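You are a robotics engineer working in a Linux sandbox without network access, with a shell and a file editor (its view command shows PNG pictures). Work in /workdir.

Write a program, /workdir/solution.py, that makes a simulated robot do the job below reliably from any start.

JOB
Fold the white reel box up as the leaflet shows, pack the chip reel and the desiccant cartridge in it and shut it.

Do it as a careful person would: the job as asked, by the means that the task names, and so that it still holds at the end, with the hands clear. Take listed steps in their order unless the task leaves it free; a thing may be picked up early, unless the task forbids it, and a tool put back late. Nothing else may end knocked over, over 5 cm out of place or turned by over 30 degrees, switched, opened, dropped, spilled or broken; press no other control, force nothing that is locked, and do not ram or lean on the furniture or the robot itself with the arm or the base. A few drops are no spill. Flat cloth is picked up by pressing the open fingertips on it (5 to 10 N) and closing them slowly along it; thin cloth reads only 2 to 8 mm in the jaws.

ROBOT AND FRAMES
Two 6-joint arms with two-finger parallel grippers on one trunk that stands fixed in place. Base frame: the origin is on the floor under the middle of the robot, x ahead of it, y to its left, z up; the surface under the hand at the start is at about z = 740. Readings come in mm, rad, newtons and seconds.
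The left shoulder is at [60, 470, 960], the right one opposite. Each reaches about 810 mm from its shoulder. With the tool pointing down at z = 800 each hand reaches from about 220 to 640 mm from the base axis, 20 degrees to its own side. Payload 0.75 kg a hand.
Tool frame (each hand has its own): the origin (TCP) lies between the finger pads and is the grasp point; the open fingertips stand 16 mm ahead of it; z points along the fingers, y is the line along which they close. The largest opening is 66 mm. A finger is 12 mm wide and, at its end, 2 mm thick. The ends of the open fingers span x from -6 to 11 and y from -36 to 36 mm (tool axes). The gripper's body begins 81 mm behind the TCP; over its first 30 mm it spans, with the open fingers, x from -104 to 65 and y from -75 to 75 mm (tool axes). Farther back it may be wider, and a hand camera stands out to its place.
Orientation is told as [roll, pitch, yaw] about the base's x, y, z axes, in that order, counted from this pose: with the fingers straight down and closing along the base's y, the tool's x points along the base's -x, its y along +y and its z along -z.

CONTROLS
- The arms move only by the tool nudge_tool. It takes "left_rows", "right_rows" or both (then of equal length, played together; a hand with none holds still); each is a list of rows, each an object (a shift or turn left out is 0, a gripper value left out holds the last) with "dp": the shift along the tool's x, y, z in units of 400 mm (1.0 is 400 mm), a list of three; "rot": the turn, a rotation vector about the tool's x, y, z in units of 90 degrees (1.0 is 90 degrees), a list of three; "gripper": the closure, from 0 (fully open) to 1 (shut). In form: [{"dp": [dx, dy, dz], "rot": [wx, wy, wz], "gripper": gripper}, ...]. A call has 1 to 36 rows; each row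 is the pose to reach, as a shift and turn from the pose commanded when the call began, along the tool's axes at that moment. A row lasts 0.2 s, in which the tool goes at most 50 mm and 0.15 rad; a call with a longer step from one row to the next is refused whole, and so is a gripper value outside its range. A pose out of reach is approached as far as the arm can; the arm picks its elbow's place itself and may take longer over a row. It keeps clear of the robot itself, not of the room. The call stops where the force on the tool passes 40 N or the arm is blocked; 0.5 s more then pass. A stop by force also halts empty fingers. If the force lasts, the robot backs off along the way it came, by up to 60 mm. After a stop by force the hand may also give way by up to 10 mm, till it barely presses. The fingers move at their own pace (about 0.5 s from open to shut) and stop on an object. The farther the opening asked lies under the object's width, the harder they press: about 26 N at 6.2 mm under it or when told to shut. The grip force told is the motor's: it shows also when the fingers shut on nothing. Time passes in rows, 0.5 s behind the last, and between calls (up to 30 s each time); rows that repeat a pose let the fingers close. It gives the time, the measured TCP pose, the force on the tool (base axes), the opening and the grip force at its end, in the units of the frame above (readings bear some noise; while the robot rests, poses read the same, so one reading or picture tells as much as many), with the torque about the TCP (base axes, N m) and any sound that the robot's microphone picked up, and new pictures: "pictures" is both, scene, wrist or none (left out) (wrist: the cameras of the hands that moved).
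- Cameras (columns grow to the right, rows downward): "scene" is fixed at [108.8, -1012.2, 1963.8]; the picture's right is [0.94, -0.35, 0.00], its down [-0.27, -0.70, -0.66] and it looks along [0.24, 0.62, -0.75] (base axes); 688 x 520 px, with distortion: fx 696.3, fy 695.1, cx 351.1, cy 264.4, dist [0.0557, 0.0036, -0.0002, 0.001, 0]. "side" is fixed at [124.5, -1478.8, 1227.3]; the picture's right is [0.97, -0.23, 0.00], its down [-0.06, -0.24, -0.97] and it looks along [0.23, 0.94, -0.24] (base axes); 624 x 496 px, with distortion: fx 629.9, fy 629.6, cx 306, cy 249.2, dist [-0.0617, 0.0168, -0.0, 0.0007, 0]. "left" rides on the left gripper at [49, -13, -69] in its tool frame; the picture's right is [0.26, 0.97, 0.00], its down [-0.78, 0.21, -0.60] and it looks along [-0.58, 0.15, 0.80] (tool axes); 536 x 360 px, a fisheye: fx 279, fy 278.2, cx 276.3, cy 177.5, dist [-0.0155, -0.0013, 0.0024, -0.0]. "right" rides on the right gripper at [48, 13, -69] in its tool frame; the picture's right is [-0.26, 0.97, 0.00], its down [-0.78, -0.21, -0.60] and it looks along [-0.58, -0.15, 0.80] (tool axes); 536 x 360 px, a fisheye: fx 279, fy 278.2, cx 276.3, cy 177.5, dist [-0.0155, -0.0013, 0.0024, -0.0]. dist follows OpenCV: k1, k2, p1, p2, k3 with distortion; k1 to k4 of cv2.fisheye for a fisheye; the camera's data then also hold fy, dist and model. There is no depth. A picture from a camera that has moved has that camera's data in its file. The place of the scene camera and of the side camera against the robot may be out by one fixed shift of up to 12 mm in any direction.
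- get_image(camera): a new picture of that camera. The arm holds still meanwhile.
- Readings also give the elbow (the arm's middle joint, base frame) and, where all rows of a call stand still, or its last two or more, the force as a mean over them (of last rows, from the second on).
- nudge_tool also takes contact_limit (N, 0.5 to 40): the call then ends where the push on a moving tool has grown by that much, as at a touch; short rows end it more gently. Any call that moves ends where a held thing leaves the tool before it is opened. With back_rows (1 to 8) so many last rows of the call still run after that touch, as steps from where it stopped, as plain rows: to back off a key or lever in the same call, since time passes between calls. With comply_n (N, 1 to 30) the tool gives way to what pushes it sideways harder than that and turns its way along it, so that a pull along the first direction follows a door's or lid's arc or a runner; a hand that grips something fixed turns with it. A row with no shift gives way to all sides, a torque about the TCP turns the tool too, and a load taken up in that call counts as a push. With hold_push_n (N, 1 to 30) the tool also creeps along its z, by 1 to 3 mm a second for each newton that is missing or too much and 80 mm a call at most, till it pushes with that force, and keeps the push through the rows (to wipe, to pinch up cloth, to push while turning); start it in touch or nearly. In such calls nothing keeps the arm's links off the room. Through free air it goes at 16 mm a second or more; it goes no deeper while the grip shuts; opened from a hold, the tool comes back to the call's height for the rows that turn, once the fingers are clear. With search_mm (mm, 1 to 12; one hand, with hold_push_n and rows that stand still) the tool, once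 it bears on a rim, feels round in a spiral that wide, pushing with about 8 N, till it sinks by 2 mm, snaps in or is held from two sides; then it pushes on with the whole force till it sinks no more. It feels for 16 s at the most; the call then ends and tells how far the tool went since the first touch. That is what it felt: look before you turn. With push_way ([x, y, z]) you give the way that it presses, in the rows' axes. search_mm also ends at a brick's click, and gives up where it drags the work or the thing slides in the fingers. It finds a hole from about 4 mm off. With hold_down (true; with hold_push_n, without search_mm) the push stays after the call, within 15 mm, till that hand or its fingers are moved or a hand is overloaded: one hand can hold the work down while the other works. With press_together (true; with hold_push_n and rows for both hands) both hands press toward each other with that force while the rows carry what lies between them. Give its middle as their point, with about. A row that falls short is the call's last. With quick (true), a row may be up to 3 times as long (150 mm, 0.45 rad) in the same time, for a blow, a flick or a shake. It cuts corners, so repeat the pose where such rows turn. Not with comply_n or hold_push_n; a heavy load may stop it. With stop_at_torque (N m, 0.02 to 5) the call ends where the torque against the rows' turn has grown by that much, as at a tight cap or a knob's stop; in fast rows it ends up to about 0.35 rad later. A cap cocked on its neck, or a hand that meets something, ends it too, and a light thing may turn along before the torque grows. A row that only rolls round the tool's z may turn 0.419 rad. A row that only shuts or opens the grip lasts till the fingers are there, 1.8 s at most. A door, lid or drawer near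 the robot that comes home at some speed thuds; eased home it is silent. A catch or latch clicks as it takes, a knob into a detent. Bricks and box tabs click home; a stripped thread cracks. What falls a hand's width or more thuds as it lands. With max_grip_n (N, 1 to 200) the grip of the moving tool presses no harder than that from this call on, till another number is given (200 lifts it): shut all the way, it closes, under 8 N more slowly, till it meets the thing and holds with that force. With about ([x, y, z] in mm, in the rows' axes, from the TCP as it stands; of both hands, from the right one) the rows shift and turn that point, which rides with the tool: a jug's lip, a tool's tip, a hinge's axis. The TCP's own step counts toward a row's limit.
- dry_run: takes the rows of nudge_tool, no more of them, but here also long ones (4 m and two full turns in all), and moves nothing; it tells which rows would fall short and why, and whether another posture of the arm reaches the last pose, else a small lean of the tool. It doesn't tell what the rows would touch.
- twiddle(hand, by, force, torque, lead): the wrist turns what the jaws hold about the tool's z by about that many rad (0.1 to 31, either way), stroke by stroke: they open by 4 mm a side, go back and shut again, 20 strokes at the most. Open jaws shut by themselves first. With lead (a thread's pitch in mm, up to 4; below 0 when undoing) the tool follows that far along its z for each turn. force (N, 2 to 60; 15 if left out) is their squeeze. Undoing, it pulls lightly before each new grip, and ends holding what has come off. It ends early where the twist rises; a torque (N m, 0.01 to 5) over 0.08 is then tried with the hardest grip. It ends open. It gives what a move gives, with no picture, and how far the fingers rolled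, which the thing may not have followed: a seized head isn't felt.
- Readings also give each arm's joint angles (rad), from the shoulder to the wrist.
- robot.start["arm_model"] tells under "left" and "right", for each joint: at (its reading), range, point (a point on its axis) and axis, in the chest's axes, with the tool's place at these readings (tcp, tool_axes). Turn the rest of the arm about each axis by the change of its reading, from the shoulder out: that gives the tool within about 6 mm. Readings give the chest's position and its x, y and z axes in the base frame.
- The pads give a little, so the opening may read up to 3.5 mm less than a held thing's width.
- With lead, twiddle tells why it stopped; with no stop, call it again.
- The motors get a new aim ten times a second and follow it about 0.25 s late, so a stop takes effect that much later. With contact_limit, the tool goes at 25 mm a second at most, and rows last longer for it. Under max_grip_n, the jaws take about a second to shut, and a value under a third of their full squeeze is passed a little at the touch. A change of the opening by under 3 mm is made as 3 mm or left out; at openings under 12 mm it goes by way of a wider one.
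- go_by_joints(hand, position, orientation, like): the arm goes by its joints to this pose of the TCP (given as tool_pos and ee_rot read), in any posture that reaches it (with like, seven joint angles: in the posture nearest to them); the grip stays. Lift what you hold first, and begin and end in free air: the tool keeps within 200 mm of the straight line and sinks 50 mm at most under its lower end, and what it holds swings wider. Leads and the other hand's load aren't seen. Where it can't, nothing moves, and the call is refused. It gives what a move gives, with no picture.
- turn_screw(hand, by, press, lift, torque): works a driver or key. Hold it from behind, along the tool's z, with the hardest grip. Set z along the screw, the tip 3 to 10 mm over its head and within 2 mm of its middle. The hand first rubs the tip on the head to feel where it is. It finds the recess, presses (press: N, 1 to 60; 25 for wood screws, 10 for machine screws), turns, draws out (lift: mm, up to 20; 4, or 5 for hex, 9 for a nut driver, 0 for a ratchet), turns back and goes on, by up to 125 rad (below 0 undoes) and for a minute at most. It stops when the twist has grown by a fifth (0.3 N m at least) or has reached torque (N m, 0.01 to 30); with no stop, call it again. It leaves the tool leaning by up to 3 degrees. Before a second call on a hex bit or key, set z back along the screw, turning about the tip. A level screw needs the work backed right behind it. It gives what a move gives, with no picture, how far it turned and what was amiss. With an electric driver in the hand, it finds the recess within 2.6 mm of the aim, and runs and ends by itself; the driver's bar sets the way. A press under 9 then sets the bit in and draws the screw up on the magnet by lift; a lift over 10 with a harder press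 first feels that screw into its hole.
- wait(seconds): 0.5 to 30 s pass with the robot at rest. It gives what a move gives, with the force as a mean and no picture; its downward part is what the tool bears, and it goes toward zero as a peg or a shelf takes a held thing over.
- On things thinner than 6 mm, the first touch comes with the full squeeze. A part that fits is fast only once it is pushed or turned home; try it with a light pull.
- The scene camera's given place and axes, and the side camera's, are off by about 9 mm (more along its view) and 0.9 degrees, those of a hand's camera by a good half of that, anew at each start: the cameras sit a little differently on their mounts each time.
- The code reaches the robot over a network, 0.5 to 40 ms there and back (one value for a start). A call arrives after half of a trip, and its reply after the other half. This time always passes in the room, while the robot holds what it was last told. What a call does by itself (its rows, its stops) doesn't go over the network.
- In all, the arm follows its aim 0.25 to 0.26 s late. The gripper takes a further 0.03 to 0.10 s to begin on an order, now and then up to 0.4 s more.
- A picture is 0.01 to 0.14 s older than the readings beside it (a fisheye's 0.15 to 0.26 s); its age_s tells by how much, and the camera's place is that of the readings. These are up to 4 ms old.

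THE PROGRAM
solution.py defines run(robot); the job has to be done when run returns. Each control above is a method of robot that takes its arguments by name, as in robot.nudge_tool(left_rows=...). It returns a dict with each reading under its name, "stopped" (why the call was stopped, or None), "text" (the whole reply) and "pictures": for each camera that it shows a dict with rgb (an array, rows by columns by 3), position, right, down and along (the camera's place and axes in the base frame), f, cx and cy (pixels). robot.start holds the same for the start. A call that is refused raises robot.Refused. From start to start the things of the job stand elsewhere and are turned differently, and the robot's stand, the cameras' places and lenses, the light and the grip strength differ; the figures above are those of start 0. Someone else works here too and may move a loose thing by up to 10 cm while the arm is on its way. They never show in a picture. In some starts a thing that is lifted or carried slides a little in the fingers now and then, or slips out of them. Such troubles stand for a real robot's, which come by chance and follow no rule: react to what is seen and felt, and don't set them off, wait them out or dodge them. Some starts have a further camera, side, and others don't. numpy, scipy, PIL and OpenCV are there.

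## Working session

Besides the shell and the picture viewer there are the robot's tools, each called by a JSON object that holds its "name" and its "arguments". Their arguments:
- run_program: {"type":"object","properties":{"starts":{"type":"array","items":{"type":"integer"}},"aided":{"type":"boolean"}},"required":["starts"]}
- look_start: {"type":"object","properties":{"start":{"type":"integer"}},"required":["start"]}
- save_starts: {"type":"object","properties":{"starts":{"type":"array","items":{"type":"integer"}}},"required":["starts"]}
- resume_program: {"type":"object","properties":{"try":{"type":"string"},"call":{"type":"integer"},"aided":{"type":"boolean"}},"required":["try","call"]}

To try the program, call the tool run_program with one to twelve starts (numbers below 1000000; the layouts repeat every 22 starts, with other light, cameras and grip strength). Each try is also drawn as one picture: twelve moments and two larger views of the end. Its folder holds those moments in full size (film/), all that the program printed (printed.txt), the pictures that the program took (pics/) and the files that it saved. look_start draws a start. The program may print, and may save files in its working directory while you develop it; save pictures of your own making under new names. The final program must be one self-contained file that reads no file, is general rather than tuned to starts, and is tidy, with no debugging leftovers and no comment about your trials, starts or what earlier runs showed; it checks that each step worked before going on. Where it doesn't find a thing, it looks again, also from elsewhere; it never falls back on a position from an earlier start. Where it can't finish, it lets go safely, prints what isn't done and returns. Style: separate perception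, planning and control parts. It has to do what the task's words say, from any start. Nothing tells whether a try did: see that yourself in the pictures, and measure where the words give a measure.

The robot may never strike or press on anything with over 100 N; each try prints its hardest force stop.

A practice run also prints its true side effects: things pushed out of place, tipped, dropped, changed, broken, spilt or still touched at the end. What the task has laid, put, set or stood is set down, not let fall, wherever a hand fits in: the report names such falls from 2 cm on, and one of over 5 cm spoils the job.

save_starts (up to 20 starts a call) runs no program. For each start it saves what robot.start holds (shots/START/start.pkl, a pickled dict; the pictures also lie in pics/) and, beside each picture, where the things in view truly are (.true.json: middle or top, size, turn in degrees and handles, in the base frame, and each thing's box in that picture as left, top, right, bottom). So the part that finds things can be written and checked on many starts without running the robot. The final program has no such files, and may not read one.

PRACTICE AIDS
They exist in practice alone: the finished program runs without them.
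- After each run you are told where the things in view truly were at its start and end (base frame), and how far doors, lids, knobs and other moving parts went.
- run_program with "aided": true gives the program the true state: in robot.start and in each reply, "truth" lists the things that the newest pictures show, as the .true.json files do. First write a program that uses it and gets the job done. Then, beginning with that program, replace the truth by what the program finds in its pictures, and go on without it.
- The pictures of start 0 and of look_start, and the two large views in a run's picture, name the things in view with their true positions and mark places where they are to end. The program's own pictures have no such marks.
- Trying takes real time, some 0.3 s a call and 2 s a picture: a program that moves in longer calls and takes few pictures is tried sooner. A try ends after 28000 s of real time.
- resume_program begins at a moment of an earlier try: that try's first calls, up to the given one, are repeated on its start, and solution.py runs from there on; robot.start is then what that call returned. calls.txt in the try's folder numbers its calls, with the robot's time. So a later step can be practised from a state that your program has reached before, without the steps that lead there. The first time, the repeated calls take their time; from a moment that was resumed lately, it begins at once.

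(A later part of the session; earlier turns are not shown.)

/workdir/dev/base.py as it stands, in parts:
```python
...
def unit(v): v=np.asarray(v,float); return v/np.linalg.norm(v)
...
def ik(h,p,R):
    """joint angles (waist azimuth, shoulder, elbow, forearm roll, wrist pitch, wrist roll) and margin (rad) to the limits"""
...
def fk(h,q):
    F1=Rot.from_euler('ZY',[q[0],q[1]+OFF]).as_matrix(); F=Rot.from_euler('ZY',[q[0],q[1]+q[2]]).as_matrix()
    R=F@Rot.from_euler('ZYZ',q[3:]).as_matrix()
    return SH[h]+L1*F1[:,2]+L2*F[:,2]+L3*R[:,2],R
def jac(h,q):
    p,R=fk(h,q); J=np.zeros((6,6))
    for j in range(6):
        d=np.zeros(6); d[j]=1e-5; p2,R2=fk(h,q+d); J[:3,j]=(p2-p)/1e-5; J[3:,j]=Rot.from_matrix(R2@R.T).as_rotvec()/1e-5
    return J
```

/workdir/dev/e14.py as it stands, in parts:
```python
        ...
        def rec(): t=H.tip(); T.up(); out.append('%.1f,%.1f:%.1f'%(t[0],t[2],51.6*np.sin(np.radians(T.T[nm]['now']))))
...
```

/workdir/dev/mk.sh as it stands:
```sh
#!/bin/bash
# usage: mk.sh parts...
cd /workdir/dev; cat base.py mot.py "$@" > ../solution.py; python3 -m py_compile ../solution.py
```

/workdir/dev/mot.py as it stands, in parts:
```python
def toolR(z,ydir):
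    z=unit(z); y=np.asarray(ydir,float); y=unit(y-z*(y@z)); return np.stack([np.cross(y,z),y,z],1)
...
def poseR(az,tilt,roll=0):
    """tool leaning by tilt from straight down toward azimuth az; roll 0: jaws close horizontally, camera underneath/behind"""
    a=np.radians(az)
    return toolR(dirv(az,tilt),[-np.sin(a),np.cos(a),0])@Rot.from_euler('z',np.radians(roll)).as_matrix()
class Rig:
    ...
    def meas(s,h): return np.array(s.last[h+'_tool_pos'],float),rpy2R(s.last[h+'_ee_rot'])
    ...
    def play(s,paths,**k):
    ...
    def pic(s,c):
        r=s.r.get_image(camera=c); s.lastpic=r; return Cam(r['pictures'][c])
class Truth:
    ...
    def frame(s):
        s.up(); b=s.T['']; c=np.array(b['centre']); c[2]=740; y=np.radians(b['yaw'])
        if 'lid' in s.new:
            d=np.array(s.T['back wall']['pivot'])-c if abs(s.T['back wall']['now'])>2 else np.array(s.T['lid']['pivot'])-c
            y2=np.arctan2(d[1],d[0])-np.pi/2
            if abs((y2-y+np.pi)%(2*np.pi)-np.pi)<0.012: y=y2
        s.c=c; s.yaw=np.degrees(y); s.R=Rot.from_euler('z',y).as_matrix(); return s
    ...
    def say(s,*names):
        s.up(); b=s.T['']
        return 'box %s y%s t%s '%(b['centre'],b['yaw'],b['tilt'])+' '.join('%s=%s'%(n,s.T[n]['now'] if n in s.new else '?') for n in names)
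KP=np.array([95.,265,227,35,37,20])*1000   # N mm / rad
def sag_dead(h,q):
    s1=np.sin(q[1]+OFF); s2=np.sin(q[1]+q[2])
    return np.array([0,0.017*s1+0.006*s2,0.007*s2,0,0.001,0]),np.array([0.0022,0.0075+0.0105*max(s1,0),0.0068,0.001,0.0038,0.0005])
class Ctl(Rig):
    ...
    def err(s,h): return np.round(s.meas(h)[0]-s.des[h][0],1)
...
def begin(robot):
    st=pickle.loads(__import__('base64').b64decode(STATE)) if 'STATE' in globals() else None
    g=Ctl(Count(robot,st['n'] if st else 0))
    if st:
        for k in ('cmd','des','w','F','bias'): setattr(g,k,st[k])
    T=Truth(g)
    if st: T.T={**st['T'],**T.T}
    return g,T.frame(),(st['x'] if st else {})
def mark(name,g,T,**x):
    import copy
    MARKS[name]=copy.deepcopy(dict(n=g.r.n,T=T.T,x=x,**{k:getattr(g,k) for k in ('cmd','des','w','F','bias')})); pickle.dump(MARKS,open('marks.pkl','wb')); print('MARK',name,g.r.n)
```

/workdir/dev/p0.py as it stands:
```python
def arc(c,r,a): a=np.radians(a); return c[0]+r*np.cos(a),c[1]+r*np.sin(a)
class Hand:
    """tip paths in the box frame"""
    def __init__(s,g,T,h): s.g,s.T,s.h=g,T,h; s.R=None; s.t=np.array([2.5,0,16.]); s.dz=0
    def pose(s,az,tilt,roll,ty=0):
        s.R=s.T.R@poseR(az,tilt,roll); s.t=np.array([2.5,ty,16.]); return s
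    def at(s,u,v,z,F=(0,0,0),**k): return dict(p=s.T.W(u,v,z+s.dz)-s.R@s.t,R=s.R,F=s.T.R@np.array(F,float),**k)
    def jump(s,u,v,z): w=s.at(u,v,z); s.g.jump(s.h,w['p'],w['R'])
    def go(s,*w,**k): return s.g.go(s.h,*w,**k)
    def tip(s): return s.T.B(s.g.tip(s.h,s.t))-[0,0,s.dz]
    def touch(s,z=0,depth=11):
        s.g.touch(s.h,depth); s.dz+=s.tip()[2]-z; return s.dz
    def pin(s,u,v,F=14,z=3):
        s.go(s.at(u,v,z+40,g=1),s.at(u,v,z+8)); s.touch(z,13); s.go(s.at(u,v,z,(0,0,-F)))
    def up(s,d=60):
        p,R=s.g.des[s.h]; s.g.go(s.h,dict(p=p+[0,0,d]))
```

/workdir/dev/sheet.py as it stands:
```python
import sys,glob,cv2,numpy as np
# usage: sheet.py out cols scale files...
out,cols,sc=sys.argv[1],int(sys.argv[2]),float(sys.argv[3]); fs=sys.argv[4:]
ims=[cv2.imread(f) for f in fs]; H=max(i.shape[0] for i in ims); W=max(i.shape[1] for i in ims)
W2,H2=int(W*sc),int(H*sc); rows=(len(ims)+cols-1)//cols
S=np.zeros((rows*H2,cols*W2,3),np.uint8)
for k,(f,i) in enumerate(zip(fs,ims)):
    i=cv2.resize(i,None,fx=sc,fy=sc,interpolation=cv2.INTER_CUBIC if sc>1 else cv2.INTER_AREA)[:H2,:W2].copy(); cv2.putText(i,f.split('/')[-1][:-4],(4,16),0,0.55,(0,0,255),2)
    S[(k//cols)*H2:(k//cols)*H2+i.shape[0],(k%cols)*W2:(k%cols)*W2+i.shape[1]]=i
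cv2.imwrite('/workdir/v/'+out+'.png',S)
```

{"name": "run_program", "arguments": {"starts": [4,11], "aided": true}}

```text
start 4: the program ran to its end; ended at 145 s after 87 calls; force stops 0; side effects: ship box is still touched; picture: runs/020_start4/film.png
truly, at the start (base frame, mm): white reel box middle [366.0, -94.0, 741.0], turned -5.0 degrees; chip reel middle [580.0, -347.0, 835.0], turned 1.0 degrees; white reel box inside top [367.0, -92.0, 743.0], turned -5.0 degrees; desiccant cartridge middle [557.0, 426.0, 748.0], turned -124.0 degrees; white reel box lid middle [390.0, 174.0, 741.0], turned to 0.0 degrees (shut 90.0, open 0.0); white reel box back wall middle [378.0, 43.0, 741.0], turned to -0.0 degrees (shut 90.0, open 0.0); white reel box right lid wing middle [512.0, 167.0, 741.0], turned to 0.0 degrees (shut 90.0, open 0.0); white reel box left lid wing middle [268.0, 188.0, 741.0], turned to 0.0 degrees (shut 90.0, open 0.0); white reel box lid flap middle [401.0, 301.0, 741.0], turned to 0.0 degrees (shut 90.0, open 0.0); white reel box right back ear middle [510.0, 31.0, 741.0], turned to 0.0 degrees (shut 90.0, open 0.0); white reel box left back ear middle [247.0, 54.0, 741.0], turned to 0.0 degrees (shut 90.0, open 0.0); white reel box right side middle [498.0, -105.0, 741.0], turned to 0.0 degrees (shut 90.0, open 0.0); white reel box left side middle [235.0, -83.0, 741.0], turned to 0.0 degrees (shut 90.0, open 0.0); box leaflet middle [707.0, 17.0, 873.0], turned -90.0 degrees; white reel box front wall middle [355.0, -231.0, 741.0], turned to -0.0 degrees (shut 90.0, open 0.0)
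truly, at the end (base frame, mm): white reel box middle [362.0, -94.0, 741.0], turned -6.0 degrees; chip reel middle [580.0, -347.0, 835.0], turned 1.0 degrees; white reel box inside top [362.0, -92.0, 743.0], turned -6.0 degrees; desiccant cartridge middle [557.0, 426.0, 748.0], turned -124.0 degrees; white reel box right front ear middle [478.0, -245.0, 742.0], turned to 0.0 degrees (shut 90.0, open 0.0); white reel box right side middle [493.0, -108.0, 742.0], turned to 0.0 degrees (shut 90.0, open 0.0); white reel box front wall middle [347.0, -230.0, 742.0], turned to 0.0 degrees (shut 90.0, open 0.0); white reel box wall top middle [344.0, -259.0, 742.0], turned to -0.0 degrees (shut 90.0, open 0.0); white reel box back wall middle [377.0, 43.0, 741.0], turned to 0.0 degrees (shut 90.0, open 0.0); white reel box left side middle [231.0, -79.0, 742.0], turned to 0.0 degrees (shut 90.0, open 0.0); white reel box inner wall middle [341.0, -287.0, 742.0], turned to -0.0 degrees (shut 90.0, open 0.0); white reel box right back ear middle [508.0, 28.0, 742.0], turned to 0.0 degrees (shut 90.0, open 0.0); reel holder middle [579.0, -347.0, 761.0], turned -89.0 degrees; white reel box left front ear middle [216.0, -216.0, 742.0], turned to 0.0 degrees (shut 90.0, open 0.0); white reel box left back ear middle [246.0, 56.0, 742.0], turned to 0.0 degrees (shut 90.0, open 0.0); box leaflet middle [707.0, 17.0, 873.0], turned -90.0 degrees
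truly, parts that move: white reel box lid turns from 90 (shut) to 0 (open) degrees: 0 at the start, 0 to 0 on the way, -0 at the end; white reel box back wall turns from 90 (shut) to 0 (open) degrees: -0 at the start, -0 to -0 on the way, 0 at the end; white reel box right lid wing turns from 90 (shut) to 0 (open) degrees: 0 at the start, 0 to 0 on the way, 0 at the end; white reel box left lid wing turns from 90 (shut) to 0 (open) degrees: 0 at the start, 0 to 0 on the way, 0 at the end; white reel box lid flap turns from 90 (shut) to 0 (open) degrees: 0 at the start, 0 to 0 on the way, 0 at the end; white reel box right back ear turns from 90 (shut) to 0 (open) degrees: 0 at the start, 0 to 0 on the way, 0 at the end; white reel box left back ear turns from 90 (shut) to 0 (open) degrees: 0 at the start, 0 to 0.1 on the way, 0 at the end; white reel box right side turns from 90 (shut) to 0 (open) degrees: 0 at the start, 0 to 2.4 on the way, 0 at the end
[-0.1 -1.   0. ]
10 0 6 1 dz -0.8 156.3,0.4:0.1 137.0,11.0:0.0
10 0 6 1 dz -0.9 157.6,1.0:0.8 137.4,11.4:0.5
10 0 6 2 dz -1.3 156.6,0.6:0.5 136.2,11.9:0.0
10 0 6 2 dz -1.1 156.4,0.5:0.1 136.6,11.3:0.0
10 0 4.5 1 dz -1.1 157.2,1.1:0.7 141.7,12.1:0.0
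10 0 7.5 1 dz -1.1 157.0,0.4:0.4 132.9,11.0:0.0
5 0 6 1 dz -0.6 157.4,1.0:0.7 136.2,10.3:-0.0
16 0 6 1 dz -1.4 157.4,0.6:0.5 137.0,13.0:0.0
16 0 7.5 1 dz -1.5 157.2,2.3:2.2 134.1,12.1:0.1
10 20 6 1 dz -2.3 154.7,0.4:0.1 132.7,10.4:0.0
10 20 6 1 dz -2.5 155.6,0.2:0.0 134.9,10.7:0.0
10 20 6 2 dz -2.5 155.5,1.0:0.7 136.1,10.7:0.0
10 20 4.5 1 dz -2.5 155.6,0.7:0.0 139.7,11.1:-0.0
10 20 7.5 1 dz -2.4 155.2,1.4:1.2 131.5,11.4:0.1
5 20 6 1 dz -2.0 154.9,0.4:0.1 138.5,11.8:0.1
16 20 6 1 dz -3.1 155.3,0.4:0.1 136.5,11.7:0.0

start 11: the program ran to its end; ended at 145 s after 87 calls; force stops 1, the hardest at 40 N; side effects: ship holder tipped; ship holder was pushed out of place; ship box is still touched; picture: runs/020_start11/film.png
truly, at the start (base frame, mm): white reel box middle [442.0, 88.0, 741.0], turned -2.0 degrees; chip reel middle [514.0, -313.0, 835.0], turned 13.0 degrees; white reel box inside top [442.0, 90.0, 743.0], turned -2.0 degrees; desiccant cartridge middle [329.0, 555.0, 748.0], turned -88.0 degrees; white reel box lid middle [453.0, 357.0, 741.0], turned to 0.0 degrees (shut 90.0, open 0.0); white reel box left lid wing middle [330.0, 366.0, 741.0], turned to 0.0 degrees (shut 90.0, open 0.0); white reel box lid flap middle [458.0, 485.0, 741.0], turned to 0.0 degrees (shut 90.0, open 0.0); white reel box back wall middle [447.0, 226.0, 741.0], turned to -0.0 degrees (shut 90.0, open 0.0); white reel box right lid wing middle [575.0, 356.0, 741.0], turned to 0.0 degrees (shut 90.0, open 0.0); white reel box left back ear middle [315.0, 230.0, 741.0], turned to 0.0 degrees (shut 90.0, open 0.0); white reel box right back ear middle [579.0, 220.0, 741.0], turned to 0.0 degrees (shut 90.0, open 0.0); white reel box left side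 middle [310.0, 94.0, 741.0], turned to 0.0 degrees (shut 90.0, open 0.0)
truly, at the end (base frame, mm): white reel box middle [463.0, 89.0, 741.0], turned -8.0 degrees; chip reel middle [492.0, -158.0, 762.0], turned 90.0 degrees; white reel box inside top [463.0, 91.0, 743.0], turned -8.0 degrees; desiccant cartridge middle [329.0, 555.0, 748.0], turned -88.0 degrees; white reel box left side middle [332.0, 107.0, 742.0], turned to 0.2 degrees (shut 90.0, open 0.0); white reel box left back ear middle [351.0, 243.0, 742.0], turned to -0.0 degrees (shut 90.0, open 0.0); white reel box left front ear middle [314.0, -29.0, 742.0], turned to -0.0 degrees (shut 90.0, open 0.0); white reel box front wall middle [444.0, -47.0, 741.0], turned to -0.0 degrees (shut 90.0, open 0.0); white reel box back wall middle [482.0, 225.0, 741.0], turned to -0.0 degrees (shut 90.0, open 0.0); white reel box wall top middle [440.0, -75.0, 741.0], turned to 0.0 degrees (shut 90.0, open 0.0); white reel box inner wall middle [437.0, -103.0, 742.0], turned to 0.1 degrees (shut 90.0, open 0.0); white reel box right side middle [594.0, 71.0, 742.0], turned to 0.0 degrees (shut 90.0, open 0.0); white reel box left lid wing middle [379.0, 376.0, 742.0], turned to 0.0 degrees (shut 90.0, open 0.0); white reel box right front ear middle [575.0, -65.0, 742.0], turned to 0.1 degrees (shut 90.0, open 0.0); white reel box right back ear middle [612.0, 207.0, 742.0], turned to 0.0 degrees (shut 90.0, open 0.0); white reel box lid middle [500.0, 356.0, 741.0], turned to 0.0 degrees (shut 90.0, open 0.0)
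truly, parts that move: white reel box lid turns from 90 (shut) to 0 (open) degrees: 0 at the start, 0 to 0 on the way, 0 at the end; white reel box left lid wing turns from 90 (shut) to 0 (open) degrees: 0 at the start, 0 to 0 on the way, 0 at the end; white reel box lid flap turns from 90 (shut) to 0 (open) degrees: 0 at the start, 0 to 0 on the way, 0 at the end; white reel box back wall turns from 90 (shut) to 0 (open) degrees: -0 at the start, -0 to -0 on the way, -0 at the end; white reel box right lid wing turns from 90 (shut) to 0 (open) degrees: 0 at the start, 0 to 0 on the way, 0 at the end; white reel box left back ear turns from 90 (shut) to 0 (open) degrees: 0 at the start, 0 to 0 on the way, -0 at the end; white reel box right back ear turns from 90 (shut) to 0 (open) degrees: 0 at the start, 0 to 0 on the way, 0 at the end; white reel box left side turns from 90 (shut) to 0 (open) degrees: 0 at the start, 0 to 1.3 on the way, 0.2 at the end
[0. 1. 0.]
10 0 6 1 dz -0.9 -164.2,0.0:0.0 -144.9,18.5:0.0
10 0 6 1 dz -0.7 -163.0,-0.1:0.0 -144.5,19.3:0.0
10 0 6 2 dz -0.8 -165.6,0.1:0.0 -144.5,16.6:0.0
10 0 6 2 dz -0.9 -165.6,0.3:0.0 -145.8,16.8:0.1
10 0 4.5 1 dz -0.9 -165.5,0.2:0.1 -148.1,18.0:0.1
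10 0 7.5 1 dz -0.8 -163.3,0.1:0.1 -139.9,20.1:-0.0
5 0 6 1 dz -1.2 -161.3,0.1:0.0 -147.9,15.8:1.2
16 0 6 1 dz -0.1 -152.5,-0.2:1.0 -146.2,18.2:1.0
16 0 7.5 1 dz -0.1 -160.2,-0.3:1.0 -143.8,19.8:0.6
STOPPED stopped in row 5 (left hand): the force on the tool passed its limit at 40 N (the readings are from after the stop); the commanded pose is now the measured one
10 20 6 1 dz -1.9 -167.6,-0.2:0.6 -137.4,24.6:0.5
10 20 6 1 dz -0.7 -143.5,4.3:0.5 -136.1,25.4:0.5
10 20 6 2 dz -0.2 -142.2,4.5:0.5 -136.7,24.5:0.5
10 20 4.5 1 dz 0.3 -146.7,2.3:0.5 -140.8,24.8:0.5
10 20 7.5 1 dz -0.4 -141.5,3.9:0.5 -133.1,25.1:0.5
5 20 6 1 dz 0.5 -141.8,3.8:0.5 -135.9,24.2:0.5
16 20 6 1 dz -1.8 -144.0,3.5:0.2 -137.8,24.4:0.2
```

```bash
cd /workdir
cat >> dev/p0.py <<'EOF'
def edge_lift(H,pt,d,N,path,gap=7,rate=1.5):
    """pt: (u,v) of the edge, d: unit push direction (u,v); path: list of (u,v,z) of the contact"""
    g,h=H.g,H.h; d=np.array([*d,0.]); p=np.array([*pt,0.]); a=p-gap*d
    H.go(H.at(a[0],a[1],25),H.at(a[0],a[1],7)); H.touch(0,10)
    # preload with the friction state as it is, then slew it slowly to that of rising
    def cmd(w,F,wsign):
        q=ik(h,w['p'],w['R'])[0]; sag,dd=sag_dead(h,q); J=jac(h,q); F=H.T.R@F
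        tau=J[:3].T@F+J[3:].T@np.cross(w['R'][:,2]*16,F)
        return q+dd*wsign-sag+tau/KP,dd
    w0=g.w[h].copy(); q0=ik(h,*g.cmd[h])[0]
    e=H.at(*p); up=H.at(*(p+[0,0,5])); w1=np.sign(ik(h,up['p'],up['R'])[0]-ik(h,e['p'],e['R'])[0])*[0,1,1,0,0,0]
    q1,dd=cmd(e,N*d+[0,0,-3],w0*[0,1,1,0,0,0]); q2,_=cmd(H.at(*(p+[0,0,3])),N*d,w1)
    n=int(np.ceil(abs((fk(h,q2)[0]-fk(h,q1)[0])[2])/rate))
    qs=[q0+(q1-q0)*i/5 for i in range(1,6)]+[q1+(q2-q1)*i/n for i in range(1,n+1)]
    g.play({h:[fk(h,q)+(None,) for q in qs]}); w=H.at(*(p+[0,0,3]),N*d); g.des[h]=(w['p'],w['R']); g.F[h]=w['F']; g.w[h]=w1
    return n
EOF
cat > dev/e15.py <<'EOF'
def side(g,T,L,Rr,s,names):
    V=143; N=7
    Rr.pin(s*10,85,15); T.frame()
    z=unit([-s*np.tan(np.radians(12)),-np.tan(np.radians(12 if s>0 else 0)),-1])
    L.R=T.R@toolR(z,[1,0,0]); L.t=np.array([2.5,33*s,16.]); print('x',L.R[:,0])
    w=L.at(s*165,V,100); g.go('left',dict(p=w['p'],R=w['R'],g=0)); g.pic('left')
    n=edge_lift(L,(s*157.5,V),(-s,0),N,None); print(n,L.dz,L.tip(),T.say(*names))
    for th,h in ((4,4),(8,8),(13,12),(19,16),(26,19),(34,20)):
        c,sn=np.cos(np.radians(th)),np.sin(np.radians(th))
        L.go(L.at(s*(106.5+51*c-h*sn),108+np.sqrt(38**2-h*h)-3,51*sn+h*c,(-s*N,0,0)),step=4); print(th,L.tip(),T.say(*names))
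    g.pic('left')
    L.go(L.at(s*175,V,35),step=10); print(T.say(*names))
    Rr.up(25); T.frame(); Rr.pin(s*10,-10,15); T.frame()
    V=60
    L.go(L.at(s*170,V,20),L.at(s*168,V,2)); L.go(L.at(s*156,V,2,(-s*5,0,0)),step=4); print(L.tip(),T.say(*names))
    for aa in ((20,30,42),(55,70,85),(100,),(115,),(130,),(140,148,155)):
        w=[]
        for a in aa:
            r=np.interp(a,[10,45,90],[50,44,34]); c,sn=np.cos(np.radians(a)),np.sin(np.radians(a)); F=5
            u=106.5+(51.6*c+1.5*sn if a<78 else r*c+2.5*sn); zz=51.6*sn-np.interp(a,[10,45,78],[7,12,16]) if a<78 else 1.5+r*sn-2*c
            w.append(L.at(s*u,V,zz,(-s*F*(1 if a<90 else sn),0,F*min(c,0))))
        L.go(*w,step=8); print(aa[-1],L.tip(),g.err('left'),T.say(*names))
    g.pic('scene')
    L.go(L.at(s*100,V,35),L.at(s*120,V,35),L.at(s*125,V,90)); print(T.say(*names)); Rr.up(60); T.frame()
def run2(robot):
    g,T,X=begin(robot); L=Hand(g,T,'left'); Rr=Hand(g,T,'right')
    Rr.pose(62,38,90); g.jump('right',[380,-200,1080],Rr.R); Rr.jump(10,60,100)
    L.pose(-90,0,0); L.jump(130,160,160)
    side(g,T,L,Rr,1,['right side','right back ear','right front ear']); mark('far',g,T)
    side(g,T,L,Rr,-1,['left side','left back ear','left front ear'])
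    g.pic('scene'); mark('sides',g,T)
EOF
dev/mk.sh p0.py e15.py; python3 - <<'EOF'
import sys; sys.path.insert(0,'/workdir/dev')
from base import *
exec(open('/workdir/dev/mot.py').read())
print(poseR(-90,0,0), toolR([0,0,-1],[1,0,0]), poseR(62,38,90))
for p,lat in (([578,195,740],12),([570,110,740],12)):
  R=toolR(unit([-.21,-np.tan(np.radians(lat)),-1]),[1,0,0]); print(ik('left',p-R@[2.5,33,16],R))
EOF
```

```text
[[-0.  1.  0.]
 [ 1.  0.  0.]
 [ 0.  0. -1.]] [[-0.  1.  0.]
 [ 1.  0.  0.]
 [ 0.  0. -1.]] [[-0.9  0.4  0.3]
 [ 0.5  0.7  0.5]
 [-0.   0.6 -0.8]]
(array([-0.4,  1.1,  0.8, -0.3,  1.4,  1.3]), np.float64(0.14032964027683503))
(None, np.float64(-0.014637988643250954))
```

```bash
cd /workdir; sed -i 's/12 if s>0 else 0/26 if s>0 else 12/; s/toolR(z,\[1,0,0\]); L.t=np.array(\[2.5,33\*s,16.\])/toolR(z,[-1,0,0]); L.t=np.array([-3.,-33*s,16.])/; s/L.pose(-90,0,0); L.jump/L.pose(90,0,0); L.jump/' dev/e15.py; dev/mk.sh p0.py e15.py
```

```text
(no output)
```

{"name": "run_program", "arguments": {"starts": [21], "aided": true}}

```text
start 21: the program ran to its end; ended at 32 s after 23 calls; force stops 0; side effects: ship box is still touched; picture: runs/021_start21/film.png
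truly, at the start (base frame, mm): white reel box middle [413.0, 59.0, 741.0], turned -3.0 degrees; chip reel middle [475.0, -314.0, 835.0], turned 34.0 degrees; white reel box inside top [413.0, 61.0, 743.0], turned -3.0 degrees; desiccant cartridge middle [449.0, 547.0, 748.0], turned 65.0 degrees; white reel box lid middle [427.0, 328.0, 741.0], turned to 0.0 degrees (shut 90.0, open 0.0); white reel box back wall middle [420.0, 196.0, 741.0], turned to -0.0 degrees (shut 90.0, open 0.0); white reel box left lid wing middle [305.0, 338.0, 741.0], turned to 0.0 degrees (shut 90.0, open 0.0); white reel box right lid wing middle [550.0, 325.0, 741.0], turned to 0.0 degrees (shut 90.0, open 0.0); white reel box left back ear middle [288.0, 203.0, 741.0], turned to 0.0 degrees (shut 90.0, open 0.0); white reel box right back ear middle [552.0, 189.0, 741.0], turned to 0.0 degrees (shut 90.0, open 0.0); white reel box lid flap middle [434.0, 456.0, 741.0], turned to 0.0 degrees (shut 90.0, open 0.0); white reel box left side middle [281.0, 66.0, 741.0], turned to 0.0 degrees (shut 90.0, open 0.0); white reel box right side middle [545.0, 52.0, 741.0], turned to 0.0 degrees (shut 90.0, open 0.0); box leaflet middle [778.0, 120.0, 873.0], turned -81.0 degrees; white reel box front wall middle [405.0, -78.0, 741.0], turned to -0.0 degrees (shut 90.0, open 0.0)
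truly, at the end (base frame, mm): white reel box middle [411.0, 56.0, 741.0], turned -3.0 degrees; chip reel middle [475.0, -314.0, 835.0], turned 34.0 degrees; white reel box inside top [411.0, 58.0, 743.0], turned -3.0 degrees; desiccant cartridge middle [449.0, 547.0, 748.0], turned 65.0 degrees; white reel box right back ear middle [549.0, 186.0, 742.0], turned to 0.0 degrees (shut 90.0, open 0.0); white reel box front wall middle [404.0, -81.0, 742.0], turned to 0.0 degrees (shut 90.0, open 0.0); white reel box right side middle [543.0, 49.0, 742.0], turned to 0.0 degrees (shut 90.0, open 0.0); white reel box right lid wing middle [546.0, 322.0, 742.0], turned to 0.0 degrees (shut 90.0, open 0.0); white reel box left side middle [279.0, 63.0, 742.0], turned to 0.0 degrees (shut 90.0, open 0.0); white reel box wall top middle [402.0, -110.0, 742.0], turned to 0.0 degrees (shut 90.0, open 0.0); white reel box back wall middle [417.0, 193.0, 741.0], turned to 0.0 degrees (shut 90.0, open 0.0); white reel box right front ear middle [536.0, -88.0, 742.0], turned to 0.0 degrees (shut 90.0, open 0.0); white reel box inner wall middle [401.0, -138.0, 742.0], turned to -0.0 degrees (shut 90.0, open 0.0); white reel box left front ear middle [272.0, -75.0, 742.0], turned to 0.0 degrees (shut 90.0, open 0.0); white reel box lid middle [424.0, 325.0, 741.0], turned to -0.0 degrees (shut 90.0, open 0.0); white reel box left back ear middle [286.0, 199.0, 742.0], turned to 0.0 degrees (shut 90.0, open 0.0)
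truly, parts that move: white reel box lid turns from 90 (shut) to 0 (open) degrees: 0 at the start, 0 to 0 on the way, -0 at the end; white reel box back wall turns from 90 (shut) to 0 (open) degrees: -0 at the start, -0 to -0 on the way, 0 at the end; white reel box left lid wing turns from 90 (shut) to 0 (open) degrees: 0 at the start, 0 to 0 on the way, 0 at the end; white reel box right lid wing turns from 90 (shut) to 0 (open) degrees: 0 at the start, 0 to 0 on the way, 0 at the end; white reel box left back ear turns from 90 (shut) to 0 (open) degrees: 0 at the start, 0 to 0 on the way, 0 at the end; white reel box right back ear turns from 90 (shut) to 0 (open) degrees: 0 at the start, 0 to 0 on the way, 0 at the end; white reel box lid flap turns from 90 (shut) to 0 (open) degrees: 0 at the start, 0 to 0 on the way, 0 at the end; white reel box left side turns from 90 (shut) to 0 (open) degrees: 0 at the start, 0 to 0 on the way, 0 at the end
x [-0.  -0.9  0.4]
16 5.2451002410215315 [144.7 138.    3.6] box [412.0, 58.0, 741.0] y-3.0 t0 right side=-0.0 right back ear=0.0 right front ear=0.0
4 [140.3 134.5   3.5] box [412.0, 58.0, 741.0] y-3.0 t0 right side=-0.0 right back ear=0.0 right front ear=0.0
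8 [138.9 134.9   9.1] box [412.0, 58.0, 741.0] y-3.0 t0 right side=0.0 right back ear=0.0 right front ear=0.0
13 [136.7 133.4  17.6] box [412.0, 58.0, 741.0] y-3.0 t0 right side=0.0 right back ear=0.0 right front ear=0.0
19 [132.2 132.4  26.1] box [412.0, 58.0, 741.0] y-3.0 t0 right side=0.0 right back ear=0.0 right front ear=0.0
26 [128.3 131.1  33.1] box [412.0, 58.0, 741.0] y-3.0 t0 right side=0.0 right back ear=0.0 right front ear=0.0
34 [121.6 130.9  39.8] box [412.0, 58.0, 741.0] y-3.0 t0 right side=0.0 right back ear=0.0 right front ear=0.0
box [412.0, 58.0, 741.0] y-3.0 t0 right side=0.0 right back ear=0.0 right front ear=0.0
py", line 217, in go
    def go(s,*w,**k): return s.g.go(s.h,*w,**k)
                             ~~~~~~^^^^^^^^^^^^
  File "solution.py", line 179, in go
    def go(s,h,*way,step=30,hold=0,**k): return s.run({h:s.seg(h,way,step=step,hold=hold)},**k)
                                                ~~~~~^^^^^^^^^^^^^^^^^^^^^^^^^^^^^^^^^^^^^^^^^^
  File "solution.py", line 164, in run
    r=s.play({h:s.comp(h,v) for h,v in paths.items()},**k)
                ~~~~~~^^^^^
  File "solution.py", line 158, in comp
    if m<0: raise RuntimeError('reach %s %s %.3f'%(h,np.round(p),m))
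            ^^^^^^^^^^^^^^^^^^^^^^^^^^^^^^^^^^^^^^^^^^^^^^^^^^^^^^^^
RuntimeError: reach left [555. 116. 786.] -0.015
```

```bash
cd /workdir; python3 dev/sheet.py a 2 1.2 $(ls runs/021_start21/pics/*.png | grep -v 000_ | head -2)
```

```text
(no output)
```

View /workdir/v/a.png

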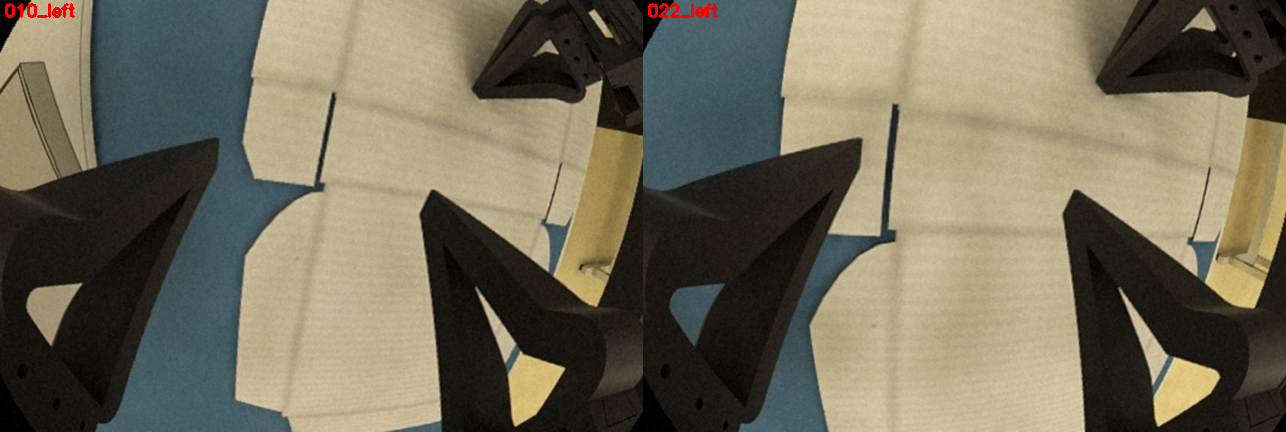

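```bash
cd /workdir; python3 dev/sheet.py a 5 0.42 $(for s in 0 1 2 3 5 6 7 8 10 12 13 14 15 16 17 18 22 27 31 35; do cp shots/$s/pics/000_scene.png /tmp/s$s.png; echo /tmp/s$s.png; done)
```

```text
(no output)
```

View /workdir/v/a.png

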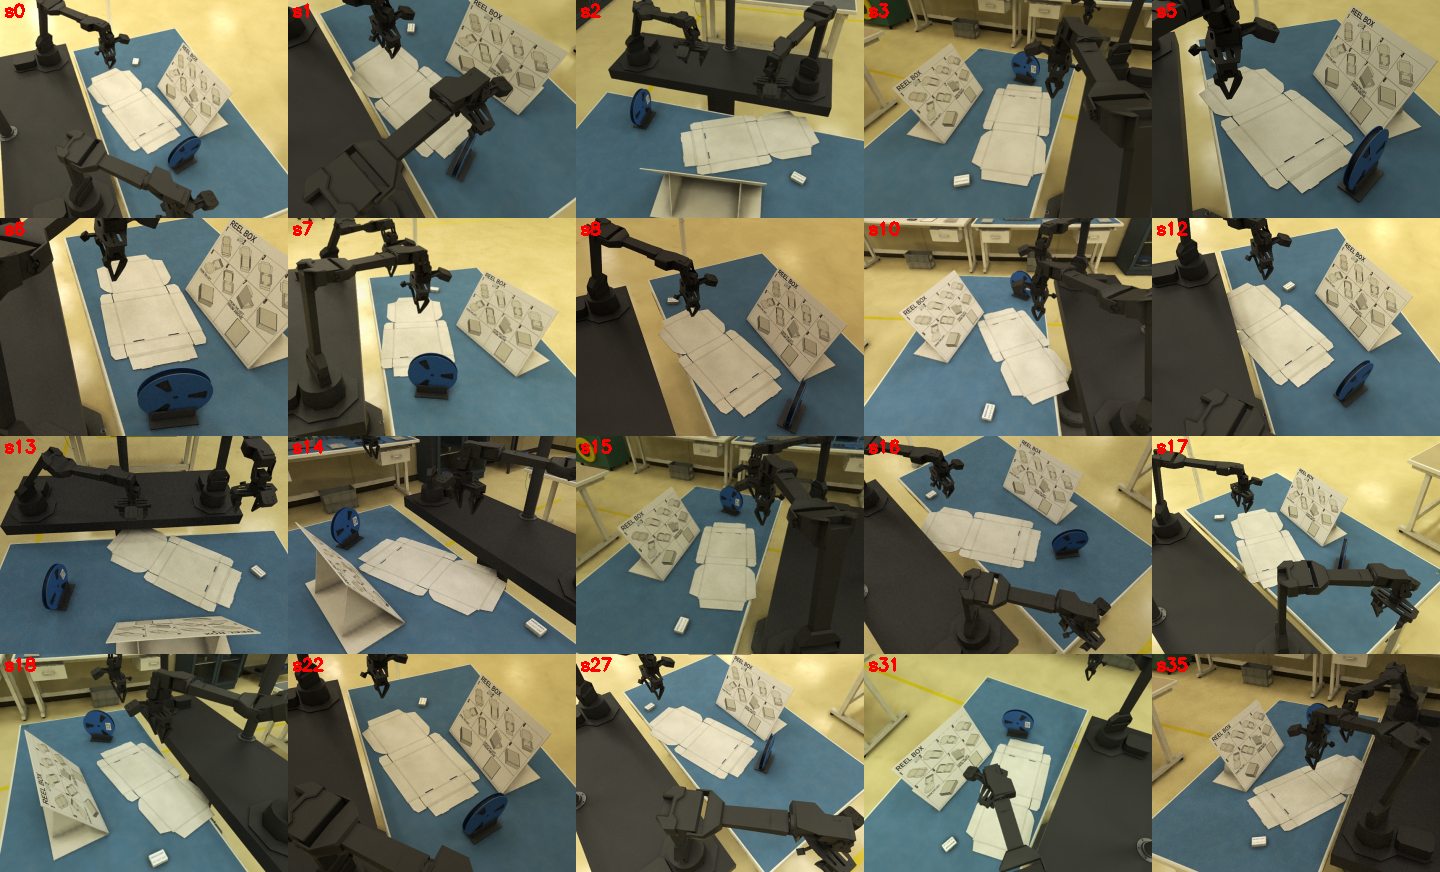

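```bash
cd /workdir; cat > dev/e16.py <<'EOF'
def run2(robot):
    g,T,X=begin(robot); rec=[]
    def shot(h,tag,cam=None):
        r=g.r.get_image(camera=cam or h)['pictures'][cam or h]
        rec.append(dict(h=h,cam=cam or h,tag=tag,pic=r,read={k:v for k,v in g.last.items() if k not in('pictures','text','truth')}))
    for h,sg in (('left',1),('right',-1)):
        p,R=g.meas(h); g.jump(h,[p[0],p[1],1100],R)
    for h,sg in (('left',1),('right',-1)):
        H=Hand(g,T,h); H.pose(0,0,0); g.jump(h,[380,sg*150,1080],H.R)
        for i,(u,v,z,az,tilt,roll) in enumerate([(0,60,170,-sg*50,10,180-sg*50),(0,60,170,-sg*50,10,sg*50),(0,60,90,-sg*50,10,sg*50),(-130,100,90,-sg*90,12,0),(-130,100,90,-sg*90,12,180),(-130,100,40,-sg*90,12,180),(100,100,60,-sg*90,25,180),(100,100,60,-sg*90,25,0),(0,-50,60,-sg*60,40,90),(0,-50,60,-sg*60,40,-90),(-60,160,60,-sg*90,40,-90*sg),(0,0,120,-sg*60,25,0)]):
            H.pose(az,tilt,roll)
            try:
                w=H.at(u,sg*v,z+35); g.jump(h,w['p'],w['R']); H.go(H.at(u,sg*v,z)); shot(h,i)
                if i==1:
                    for c in (0.5,1,0): H.go(H.at(u,sg*v,z,g=c),hold=3); shot(h,'g%s'%c)
                H.up(45)
            except Exception as e: print(h,i,str(e)[:80])
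        g.jump(h,[330,sg*300,1100],poseR(0,0,0))
    if abs(T.c[0]-413)<2:
        g.jump('left',[400,190,980],poseR(-90,60,0))
        for i,(az,tilt,roll,c) in enumerate([(90,0,0,0),(0,0,0,0),(0,0,0,1),(180,0,0,0),(-90,0,0,1)]):
            g.jump('right',[400,-60,890],poseR(az,tilt,roll)); g.go('right',dict(g=c),hold=3); shot('right','body%d'%i,'left'); shot('right','bodys%d'%i,'scene')
    pickle.dump((rec,T.c,T.yaw),open('rec.pkl','wb'))
EOF
dev/mk.sh p0.py e16.py
```

```text
(no output)
```

{"name": "run_program", "arguments": {"starts": [21,6,19], "aided": true}}

```text
start 21: the program ran to its end; ended at 136 s after 135 calls; force stops 0; side effects: none; picture: runs/022_start21/film.png
truly, at the start (base frame, mm): white reel box middle [413.0, 59.0, 741.0], turned -3.0 degrees; chip reel middle [475.0, -314.0, 835.0], turned 34.0 degrees; white reel box inside top [413.0, 61.0, 743.0], turned -3.0 degrees; desiccant cartridge middle [449.0, 547.0, 748.0], turned 65.0 degrees; white reel box lid middle [427.0, 328.0, 741.0], turned to 0.0 degrees (shut 90.0, open 0.0); white reel box back wall middle [420.0, 196.0, 741.0], turned to -0.0 degrees (shut 90.0, open 0.0); white reel box left lid wing middle [305.0, 338.0, 741.0], turned to 0.0 degrees (shut 90.0, open 0.0); white reel box right lid wing middle [550.0, 325.0, 741.0], turned to 0.0 degrees (shut 90.0, open 0.0); white reel box left back ear middle [288.0, 203.0, 741.0], turned to 0.0 degrees (shut 90.0, open 0.0); white reel box right back ear middle [552.0, 189.0, 741.0], turned to 0.0 degrees (shut 90.0, open 0.0); white reel box lid flap middle [434.0, 456.0, 741.0], turned to 0.0 degrees (shut 90.0, open 0.0); white reel box left side middle [281.0, 66.0, 741.0], turned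 to 0.0 degrees (shut 90.0, open 0.0); white reel box right side middle [545.0, 52.0, 741.0], turned to 0.0 degrees (shut 90.0, open 0.0); box leaflet middle [778.0, 120.0, 873.0], turned -81.0 degrees; white reel box front wall middle [405.0, -78.0, 741.0], turned to -0.0 degrees (shut 90.0, open 0.0)
truly, at the end (base frame, mm): white reel box middle [413.0, 59.0, 741.0], turned -3.0 degrees; chip reel middle [475.0, -314.0, 835.0], turned 34.0 degrees; white reel box inside top [413.0, 61.0, 743.0], turned -3.0 degrees; desiccant cartridge middle [449.0, 547.0, 748.0], turned 65.0 degrees; white reel box front wall middle [405.0, -78.0, 741.0], turned to -0.0 degrees (shut 90.0, open 0.0); white reel box wall top middle [404.0, -107.0, 741.0], turned to -0.0 degrees (shut 90.0, open 0.0); white reel box inner wall middle [402.0, -135.0, 741.0], turned to 0.0 degrees (shut 90.0, open 0.0); white reel box left front ear middle [274.0, -71.0, 741.0], turned to 0.0 degrees (shut 90.0, open 0.0); white reel box right front ear middle [537.0, -85.0, 741.0], turned to 0.0 degrees (shut 90.0, open 0.0); white reel box left side middle [281.0, 66.0, 741.0], turned to 0.0 degrees (shut 90.0, open 0.0); white reel box back wall middle [420.0, 196.0, 741.0], turned to -0.0 degrees (shut 90.0, open 0.0); white reel box right side middle [545.0, 52.0, 741.0], turned to 0.0 degrees (shut 90.0, open 0.0); white reel box left back ear middle [288.0, 203.0, 741.0], turned to 0.0 degrees (shut 90.0, open 0.0); white reel box lid middle [427.0, 328.0, 741.0], turned to 0.0 degrees (shut 90.0, open 0.0); white reel box right back ear middle [552.0, 189.0, 741.0], turned to 0.0 degrees (shut 90.0, open 0.0); white reel box left lid wing middle [305.0, 338.0, 741.0], turned to 0.0 degrees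 (shut 90.0, open 0.0)
truly, parts that move: white reel box lid turns from 90 (shut) to 0 (open) degrees: 0 at the start, 0 to 0 on the way, 0 at the end; white reel box back wall turns from 90 (shut) to 0 (open) degrees: -0 at the start, -0 to -0 on the way, -0 at the end; white reel box left lid wing turns from 90 (shut) to 0 (open) degrees: 0 at the start, 0 to 0 on the way, 0 at the end; white reel box right lid wing turns from 90 (shut) to 0 (open) degrees: 0 at the start, 0 to 0 on the way, 0 at the end; white reel box left back ear turns from 90 (shut) to 0 (open) degrees: 0 at the start, 0 to 0 on the way, 0 at the end; white reel box right back ear turns from 90 (shut) to 0 (open) degrees: 0 at the start, 0 to 0 on the way, 0 at the end; white reel box lid flap turns from 90 (shut) to 0 (open) degrees: 0 at the start, 0 to 0 on the way, 0 at the end; white reel box left side turns from 90 (shut) to 0 (open) degrees: 0 at the start, 0 to 0 on the way, 0 at the end

start 6: the program ran to its end; ended at 112 s after 114 calls; force stops 0; side effects: none; picture: runs/022_start6/film.png
truly, at the start (base frame, mm): white reel box middle [459.0, -12.0, 741.0], turned -5.0 degrees; chip reel middle [393.0, -392.0, 835.0], turned -12.0 degrees; white reel box inside top [459.0, -11.0, 743.0], turned -5.0 degrees; desiccant cartridge middle [471.0, 480.0, 748.0], turned 122.0 degrees; white reel box left back ear middle [341.0, 136.0, 741.0], turned to 0.0 degrees (shut 90.0, open 0.0); white reel box left lid wing middle [363.0, 271.0, 741.0], turned to 0.0 degrees (shut 90.0, open 0.0); white reel box back wall middle [472.0, 124.0, 741.0], turned to -0.0 degrees (shut 90.0, open 0.0); white reel box lid middle [485.0, 256.0, 741.0], turned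 to 0.0 degrees (shut 90.0, open 0.0); white reel box left side middle [327.0, 0.0, 741.0], turned to 0.0 degrees (shut 90.0, open 0.0); white reel box left front ear middle [315.0, -137.0, 741.0], turned to 0.0 degrees (shut 90.0, open 0.0); white reel box front wall middle [446.0, -149.0, 741.0], turned to -0.0 degrees (shut 90.0, open 0.0); white reel box wall top middle [443.0, -178.0, 741.0], turned to -0.0 degrees (shut 90.0, open 0.0); white reel box inner wall middle [441.0, -206.0, 741.0], turned to 0.0 degrees (shut 90.0, open 0.0); white reel box lid flap middle [497.0, 383.0, 741.0], turned to 0.0 degrees (shut 90.0, open 0.0); white reel box right back ear middle [603.0, 111.0, 741.0], turned to 0.0 degrees (shut 90.0, open 0.0); white reel box right lid wing middle [607.0, 247.0, 741.0], turned to 0.0 degrees (shut 90.0, open 0.0)
truly, at the end (base frame, mm): white reel box middle [459.0, -12.0, 741.0], turned -5.0 degrees; chip reel middle [393.0, -392.0, 835.0], turned -12.0 degrees; white reel box inside top [459.0, -11.0, 743.0], turned -5.0 degrees; desiccant cartridge middle [471.0, 480.0, 748.0], turned 122.0 degrees; white reel box left lid wing middle [363.0, 271.0, 741.0], turned to 0.0 degrees (shut 90.0, open 0.0); reel holder middle [392.0, -392.0, 761.0], turned -102.0 degrees; white reel box inner wall middle [441.0, -206.0, 741.0], turned to 0.0 degrees (shut 90.0, open 0.0); white reel box lid middle [485.0, 256.0, 741.0], turned to 0.0 degrees (shut 90.0, open 0.0); white reel box left front ear middle [315.0, -137.0, 741.0], turned to 0.0 degrees (shut 90.0, open 0.0); white reel box left back ear middle [341.0, 136.0, 741.0], turned to 0.0 degrees (shut 90.0, open 0.0); white reel box wall top middle [443.0, -178.0, 741.0], turned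 to -0.0 degrees (shut 90.0, open 0.0); white reel box lid flap middle [497.0, 383.0, 741.0], turned to 0.0 degrees (shut 90.0, open 0.0); white reel box front wall middle [446.0, -149.0, 741.0], turned to -0.0 degrees (shut 90.0, open 0.0); white reel box back wall middle [472.0, 124.0, 741.0], turned to -0.0 degrees (shut 90.0, open 0.0)
truly, parts that move: white reel box left back ear turns from 90 (shut) to 0 (open) degrees: 0 at the start, 0 to 0 on the way, 0 at the end; white reel box left lid wing turns from 90 (shut) to 0 (open) degrees: 0 at the start, 0 to 0 on the way, 0 at the end; white reel box back wall turns from 90 (shut) to 0 (open) degrees: -0 at the start, -0 to -0 on the way, -0 at the end; white reel box lid turns from 90 (shut) to 0 (open) degrees: 0 at the start, 0 to 0 on the way, 0 at the end; white reel box left side turns from 90 (shut) to 0 (open) degrees: 0 at the start, 0 to 0 on the way, 0 at the end; white reel box left front ear turns from 90 (shut) to 0 (open) degrees: 0 at the start, 0 to 0 on the way, 0 at the end; white reel box front wall turns from 90 (shut) to 0 (open) degrees: -0 at the start, -0 to -0 on the way, -0 at the end; white reel box wall top turns from 90 (shut) to 0 (open) degrees: -0 at the start, -0 to -0 on the way, -0 at the end

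start 19: the program ran to its end; ended at 110 s after 114 calls; force stops 0; side effects: none; picture: runs/022_start19/film.png
truly, at the start (base frame, mm): white reel box middle [406.0, -68.0, 741.0], turned 6.0 degrees; chip reel middle [649.0, -297.0, 835.0], turned -12.0 degrees; white reel box inside top [406.0, -67.0, 743.0], turned 6.0 degrees; desiccant cartridge middle [415.0, 452.0, 748.0], turned -67.0 degrees; white reel box lid middle [377.0, 199.0, 741.0], turned to 0.0 degrees (shut 90.0, open 0.0); white reel box left lid wing middle [255.0, 190.0, 741.0], turned to 0.0 degrees (shut 90.0, open 0.0); white reel box back wall middle [392.0, 68.0, 741.0], turned to -0.0 degrees (shut 90.0, open 0.0); white reel box right lid wing middle [499.0, 216.0, 741.0], turned to 0.0 degrees (shut 90.0, open 0.0); white reel box lid flap middle [364.0, 326.0, 741.0], turned to 0.0 degrees (shut 90.0, open 0.0); white reel box left back ear middle [260.0, 54.0, 741.0], turned to 0.0 degrees (shut 90.0, open 0.0); white reel box right back ear middle [523.0, 82.0, 741.0], turned to 0.0 degrees (shut 90.0, open 0.0); white reel box left side middle [275.0, -82.0, 741.0], turned to 0.0 degrees (shut 90.0, open 0.0); white reel box right side middle [538.0, -54.0, 741.0], turned to 0.0 degrees (shut 90.0, open 0.0)
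truly, at the end (base frame, mm): white reel box middle [406.0, -68.0, 741.0], turned 6.0 degrees; chip reel middle [649.0, -297.0, 835.0], turned -12.0 degrees; white reel box inside top [406.0, -67.0, 743.0], turned 6.0 degrees; desiccant cartridge middle [415.0, 452.0, 748.0], turned -67.0 degrees; white reel box lid flap middle [364.0, 326.0, 741.0], turned to 0.0 degrees (shut 90.0, open 0.0); white reel box left front ear middle [290.0, -219.0, 741.0], turned to 0.0 degrees (shut 90.0, open 0.0); white reel box inner wall middle [427.0, -262.0, 741.0], turned to 0.0 degrees (shut 90.0, open 0.0); white reel box wall top middle [424.0, -234.0, 741.0], turned to -0.0 degrees (shut 90.0, open 0.0); white reel box lid middle [377.0, 199.0, 741.0], turned to 0.0 degrees (shut 90.0, open 0.0); white reel box front wall middle [421.0, -205.0, 741.0], turned to -0.0 degrees (shut 90.0, open 0.0); white reel box left lid wing middle [255.0, 190.0, 741.0], turned to 0.0 degrees (shut 90.0, open 0.0); white reel box right lid wing middle [499.0, 216.0, 741.0], turned to 0.0 degrees (shut 90.0, open 0.0); white reel box left side middle [275.0, -82.0, 741.0], turned to 0.0 degrees (shut 90.0, open 0.0); white reel box right front ear middle [552.0, -191.0, 741.0], turned to -0.0 degrees (shut 90.0, open 0.0); white reel box back wall middle [392.0, 68.0, 741.0], turned to -0.0 degrees (shut 90.0, open 0.0); white reel box left back ear middle [260.0, 54.0, 741.0], turned to 0.0 degrees (shut 90.0, open 0.0)
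truly, parts that move: white reel box lid turns from 90 (shut) to 0 (open) degrees: 0 at the start, 0 to 0 on the way, 0 at the end; white reel box left lid wing turns from 90 (shut) to 0 (open) degrees: 0 at the start, 0 to 0 on the way, 0 at the end; white reel box back wall turns from 90 (shut) to 0 (open) degrees: -0 at the start, -0 to -0 on the way, -0 at the end; white reel box right lid wing turns from 90 (shut) to 0 (open) degrees: 0 at the start, 0 to 0 on the way, 0 at the end; white reel box lid flap turns from 90 (shut) to 0 (open) degrees: 0 at the start, 0 to 0 on the way, 0 at the end; white reel box left back ear turns from 90 (shut) to 0 (open) degrees: 0 at the start, 0 to 0 on the way, 0 at the end; white reel box right back ear turns from 90 (shut) to 0 (open) degrees: 0 at the start, 0 to 0 on the way, 0 at the end; white reel box left side turns from 90 (shut) to 0 (open) degrees: 0 at the start, 0 to 0 on the way, 0 at the end
left 8 row 1 steps farther than a row can; nothing moved
left 9 row 1 steps farther than a row can; nothing moved
```

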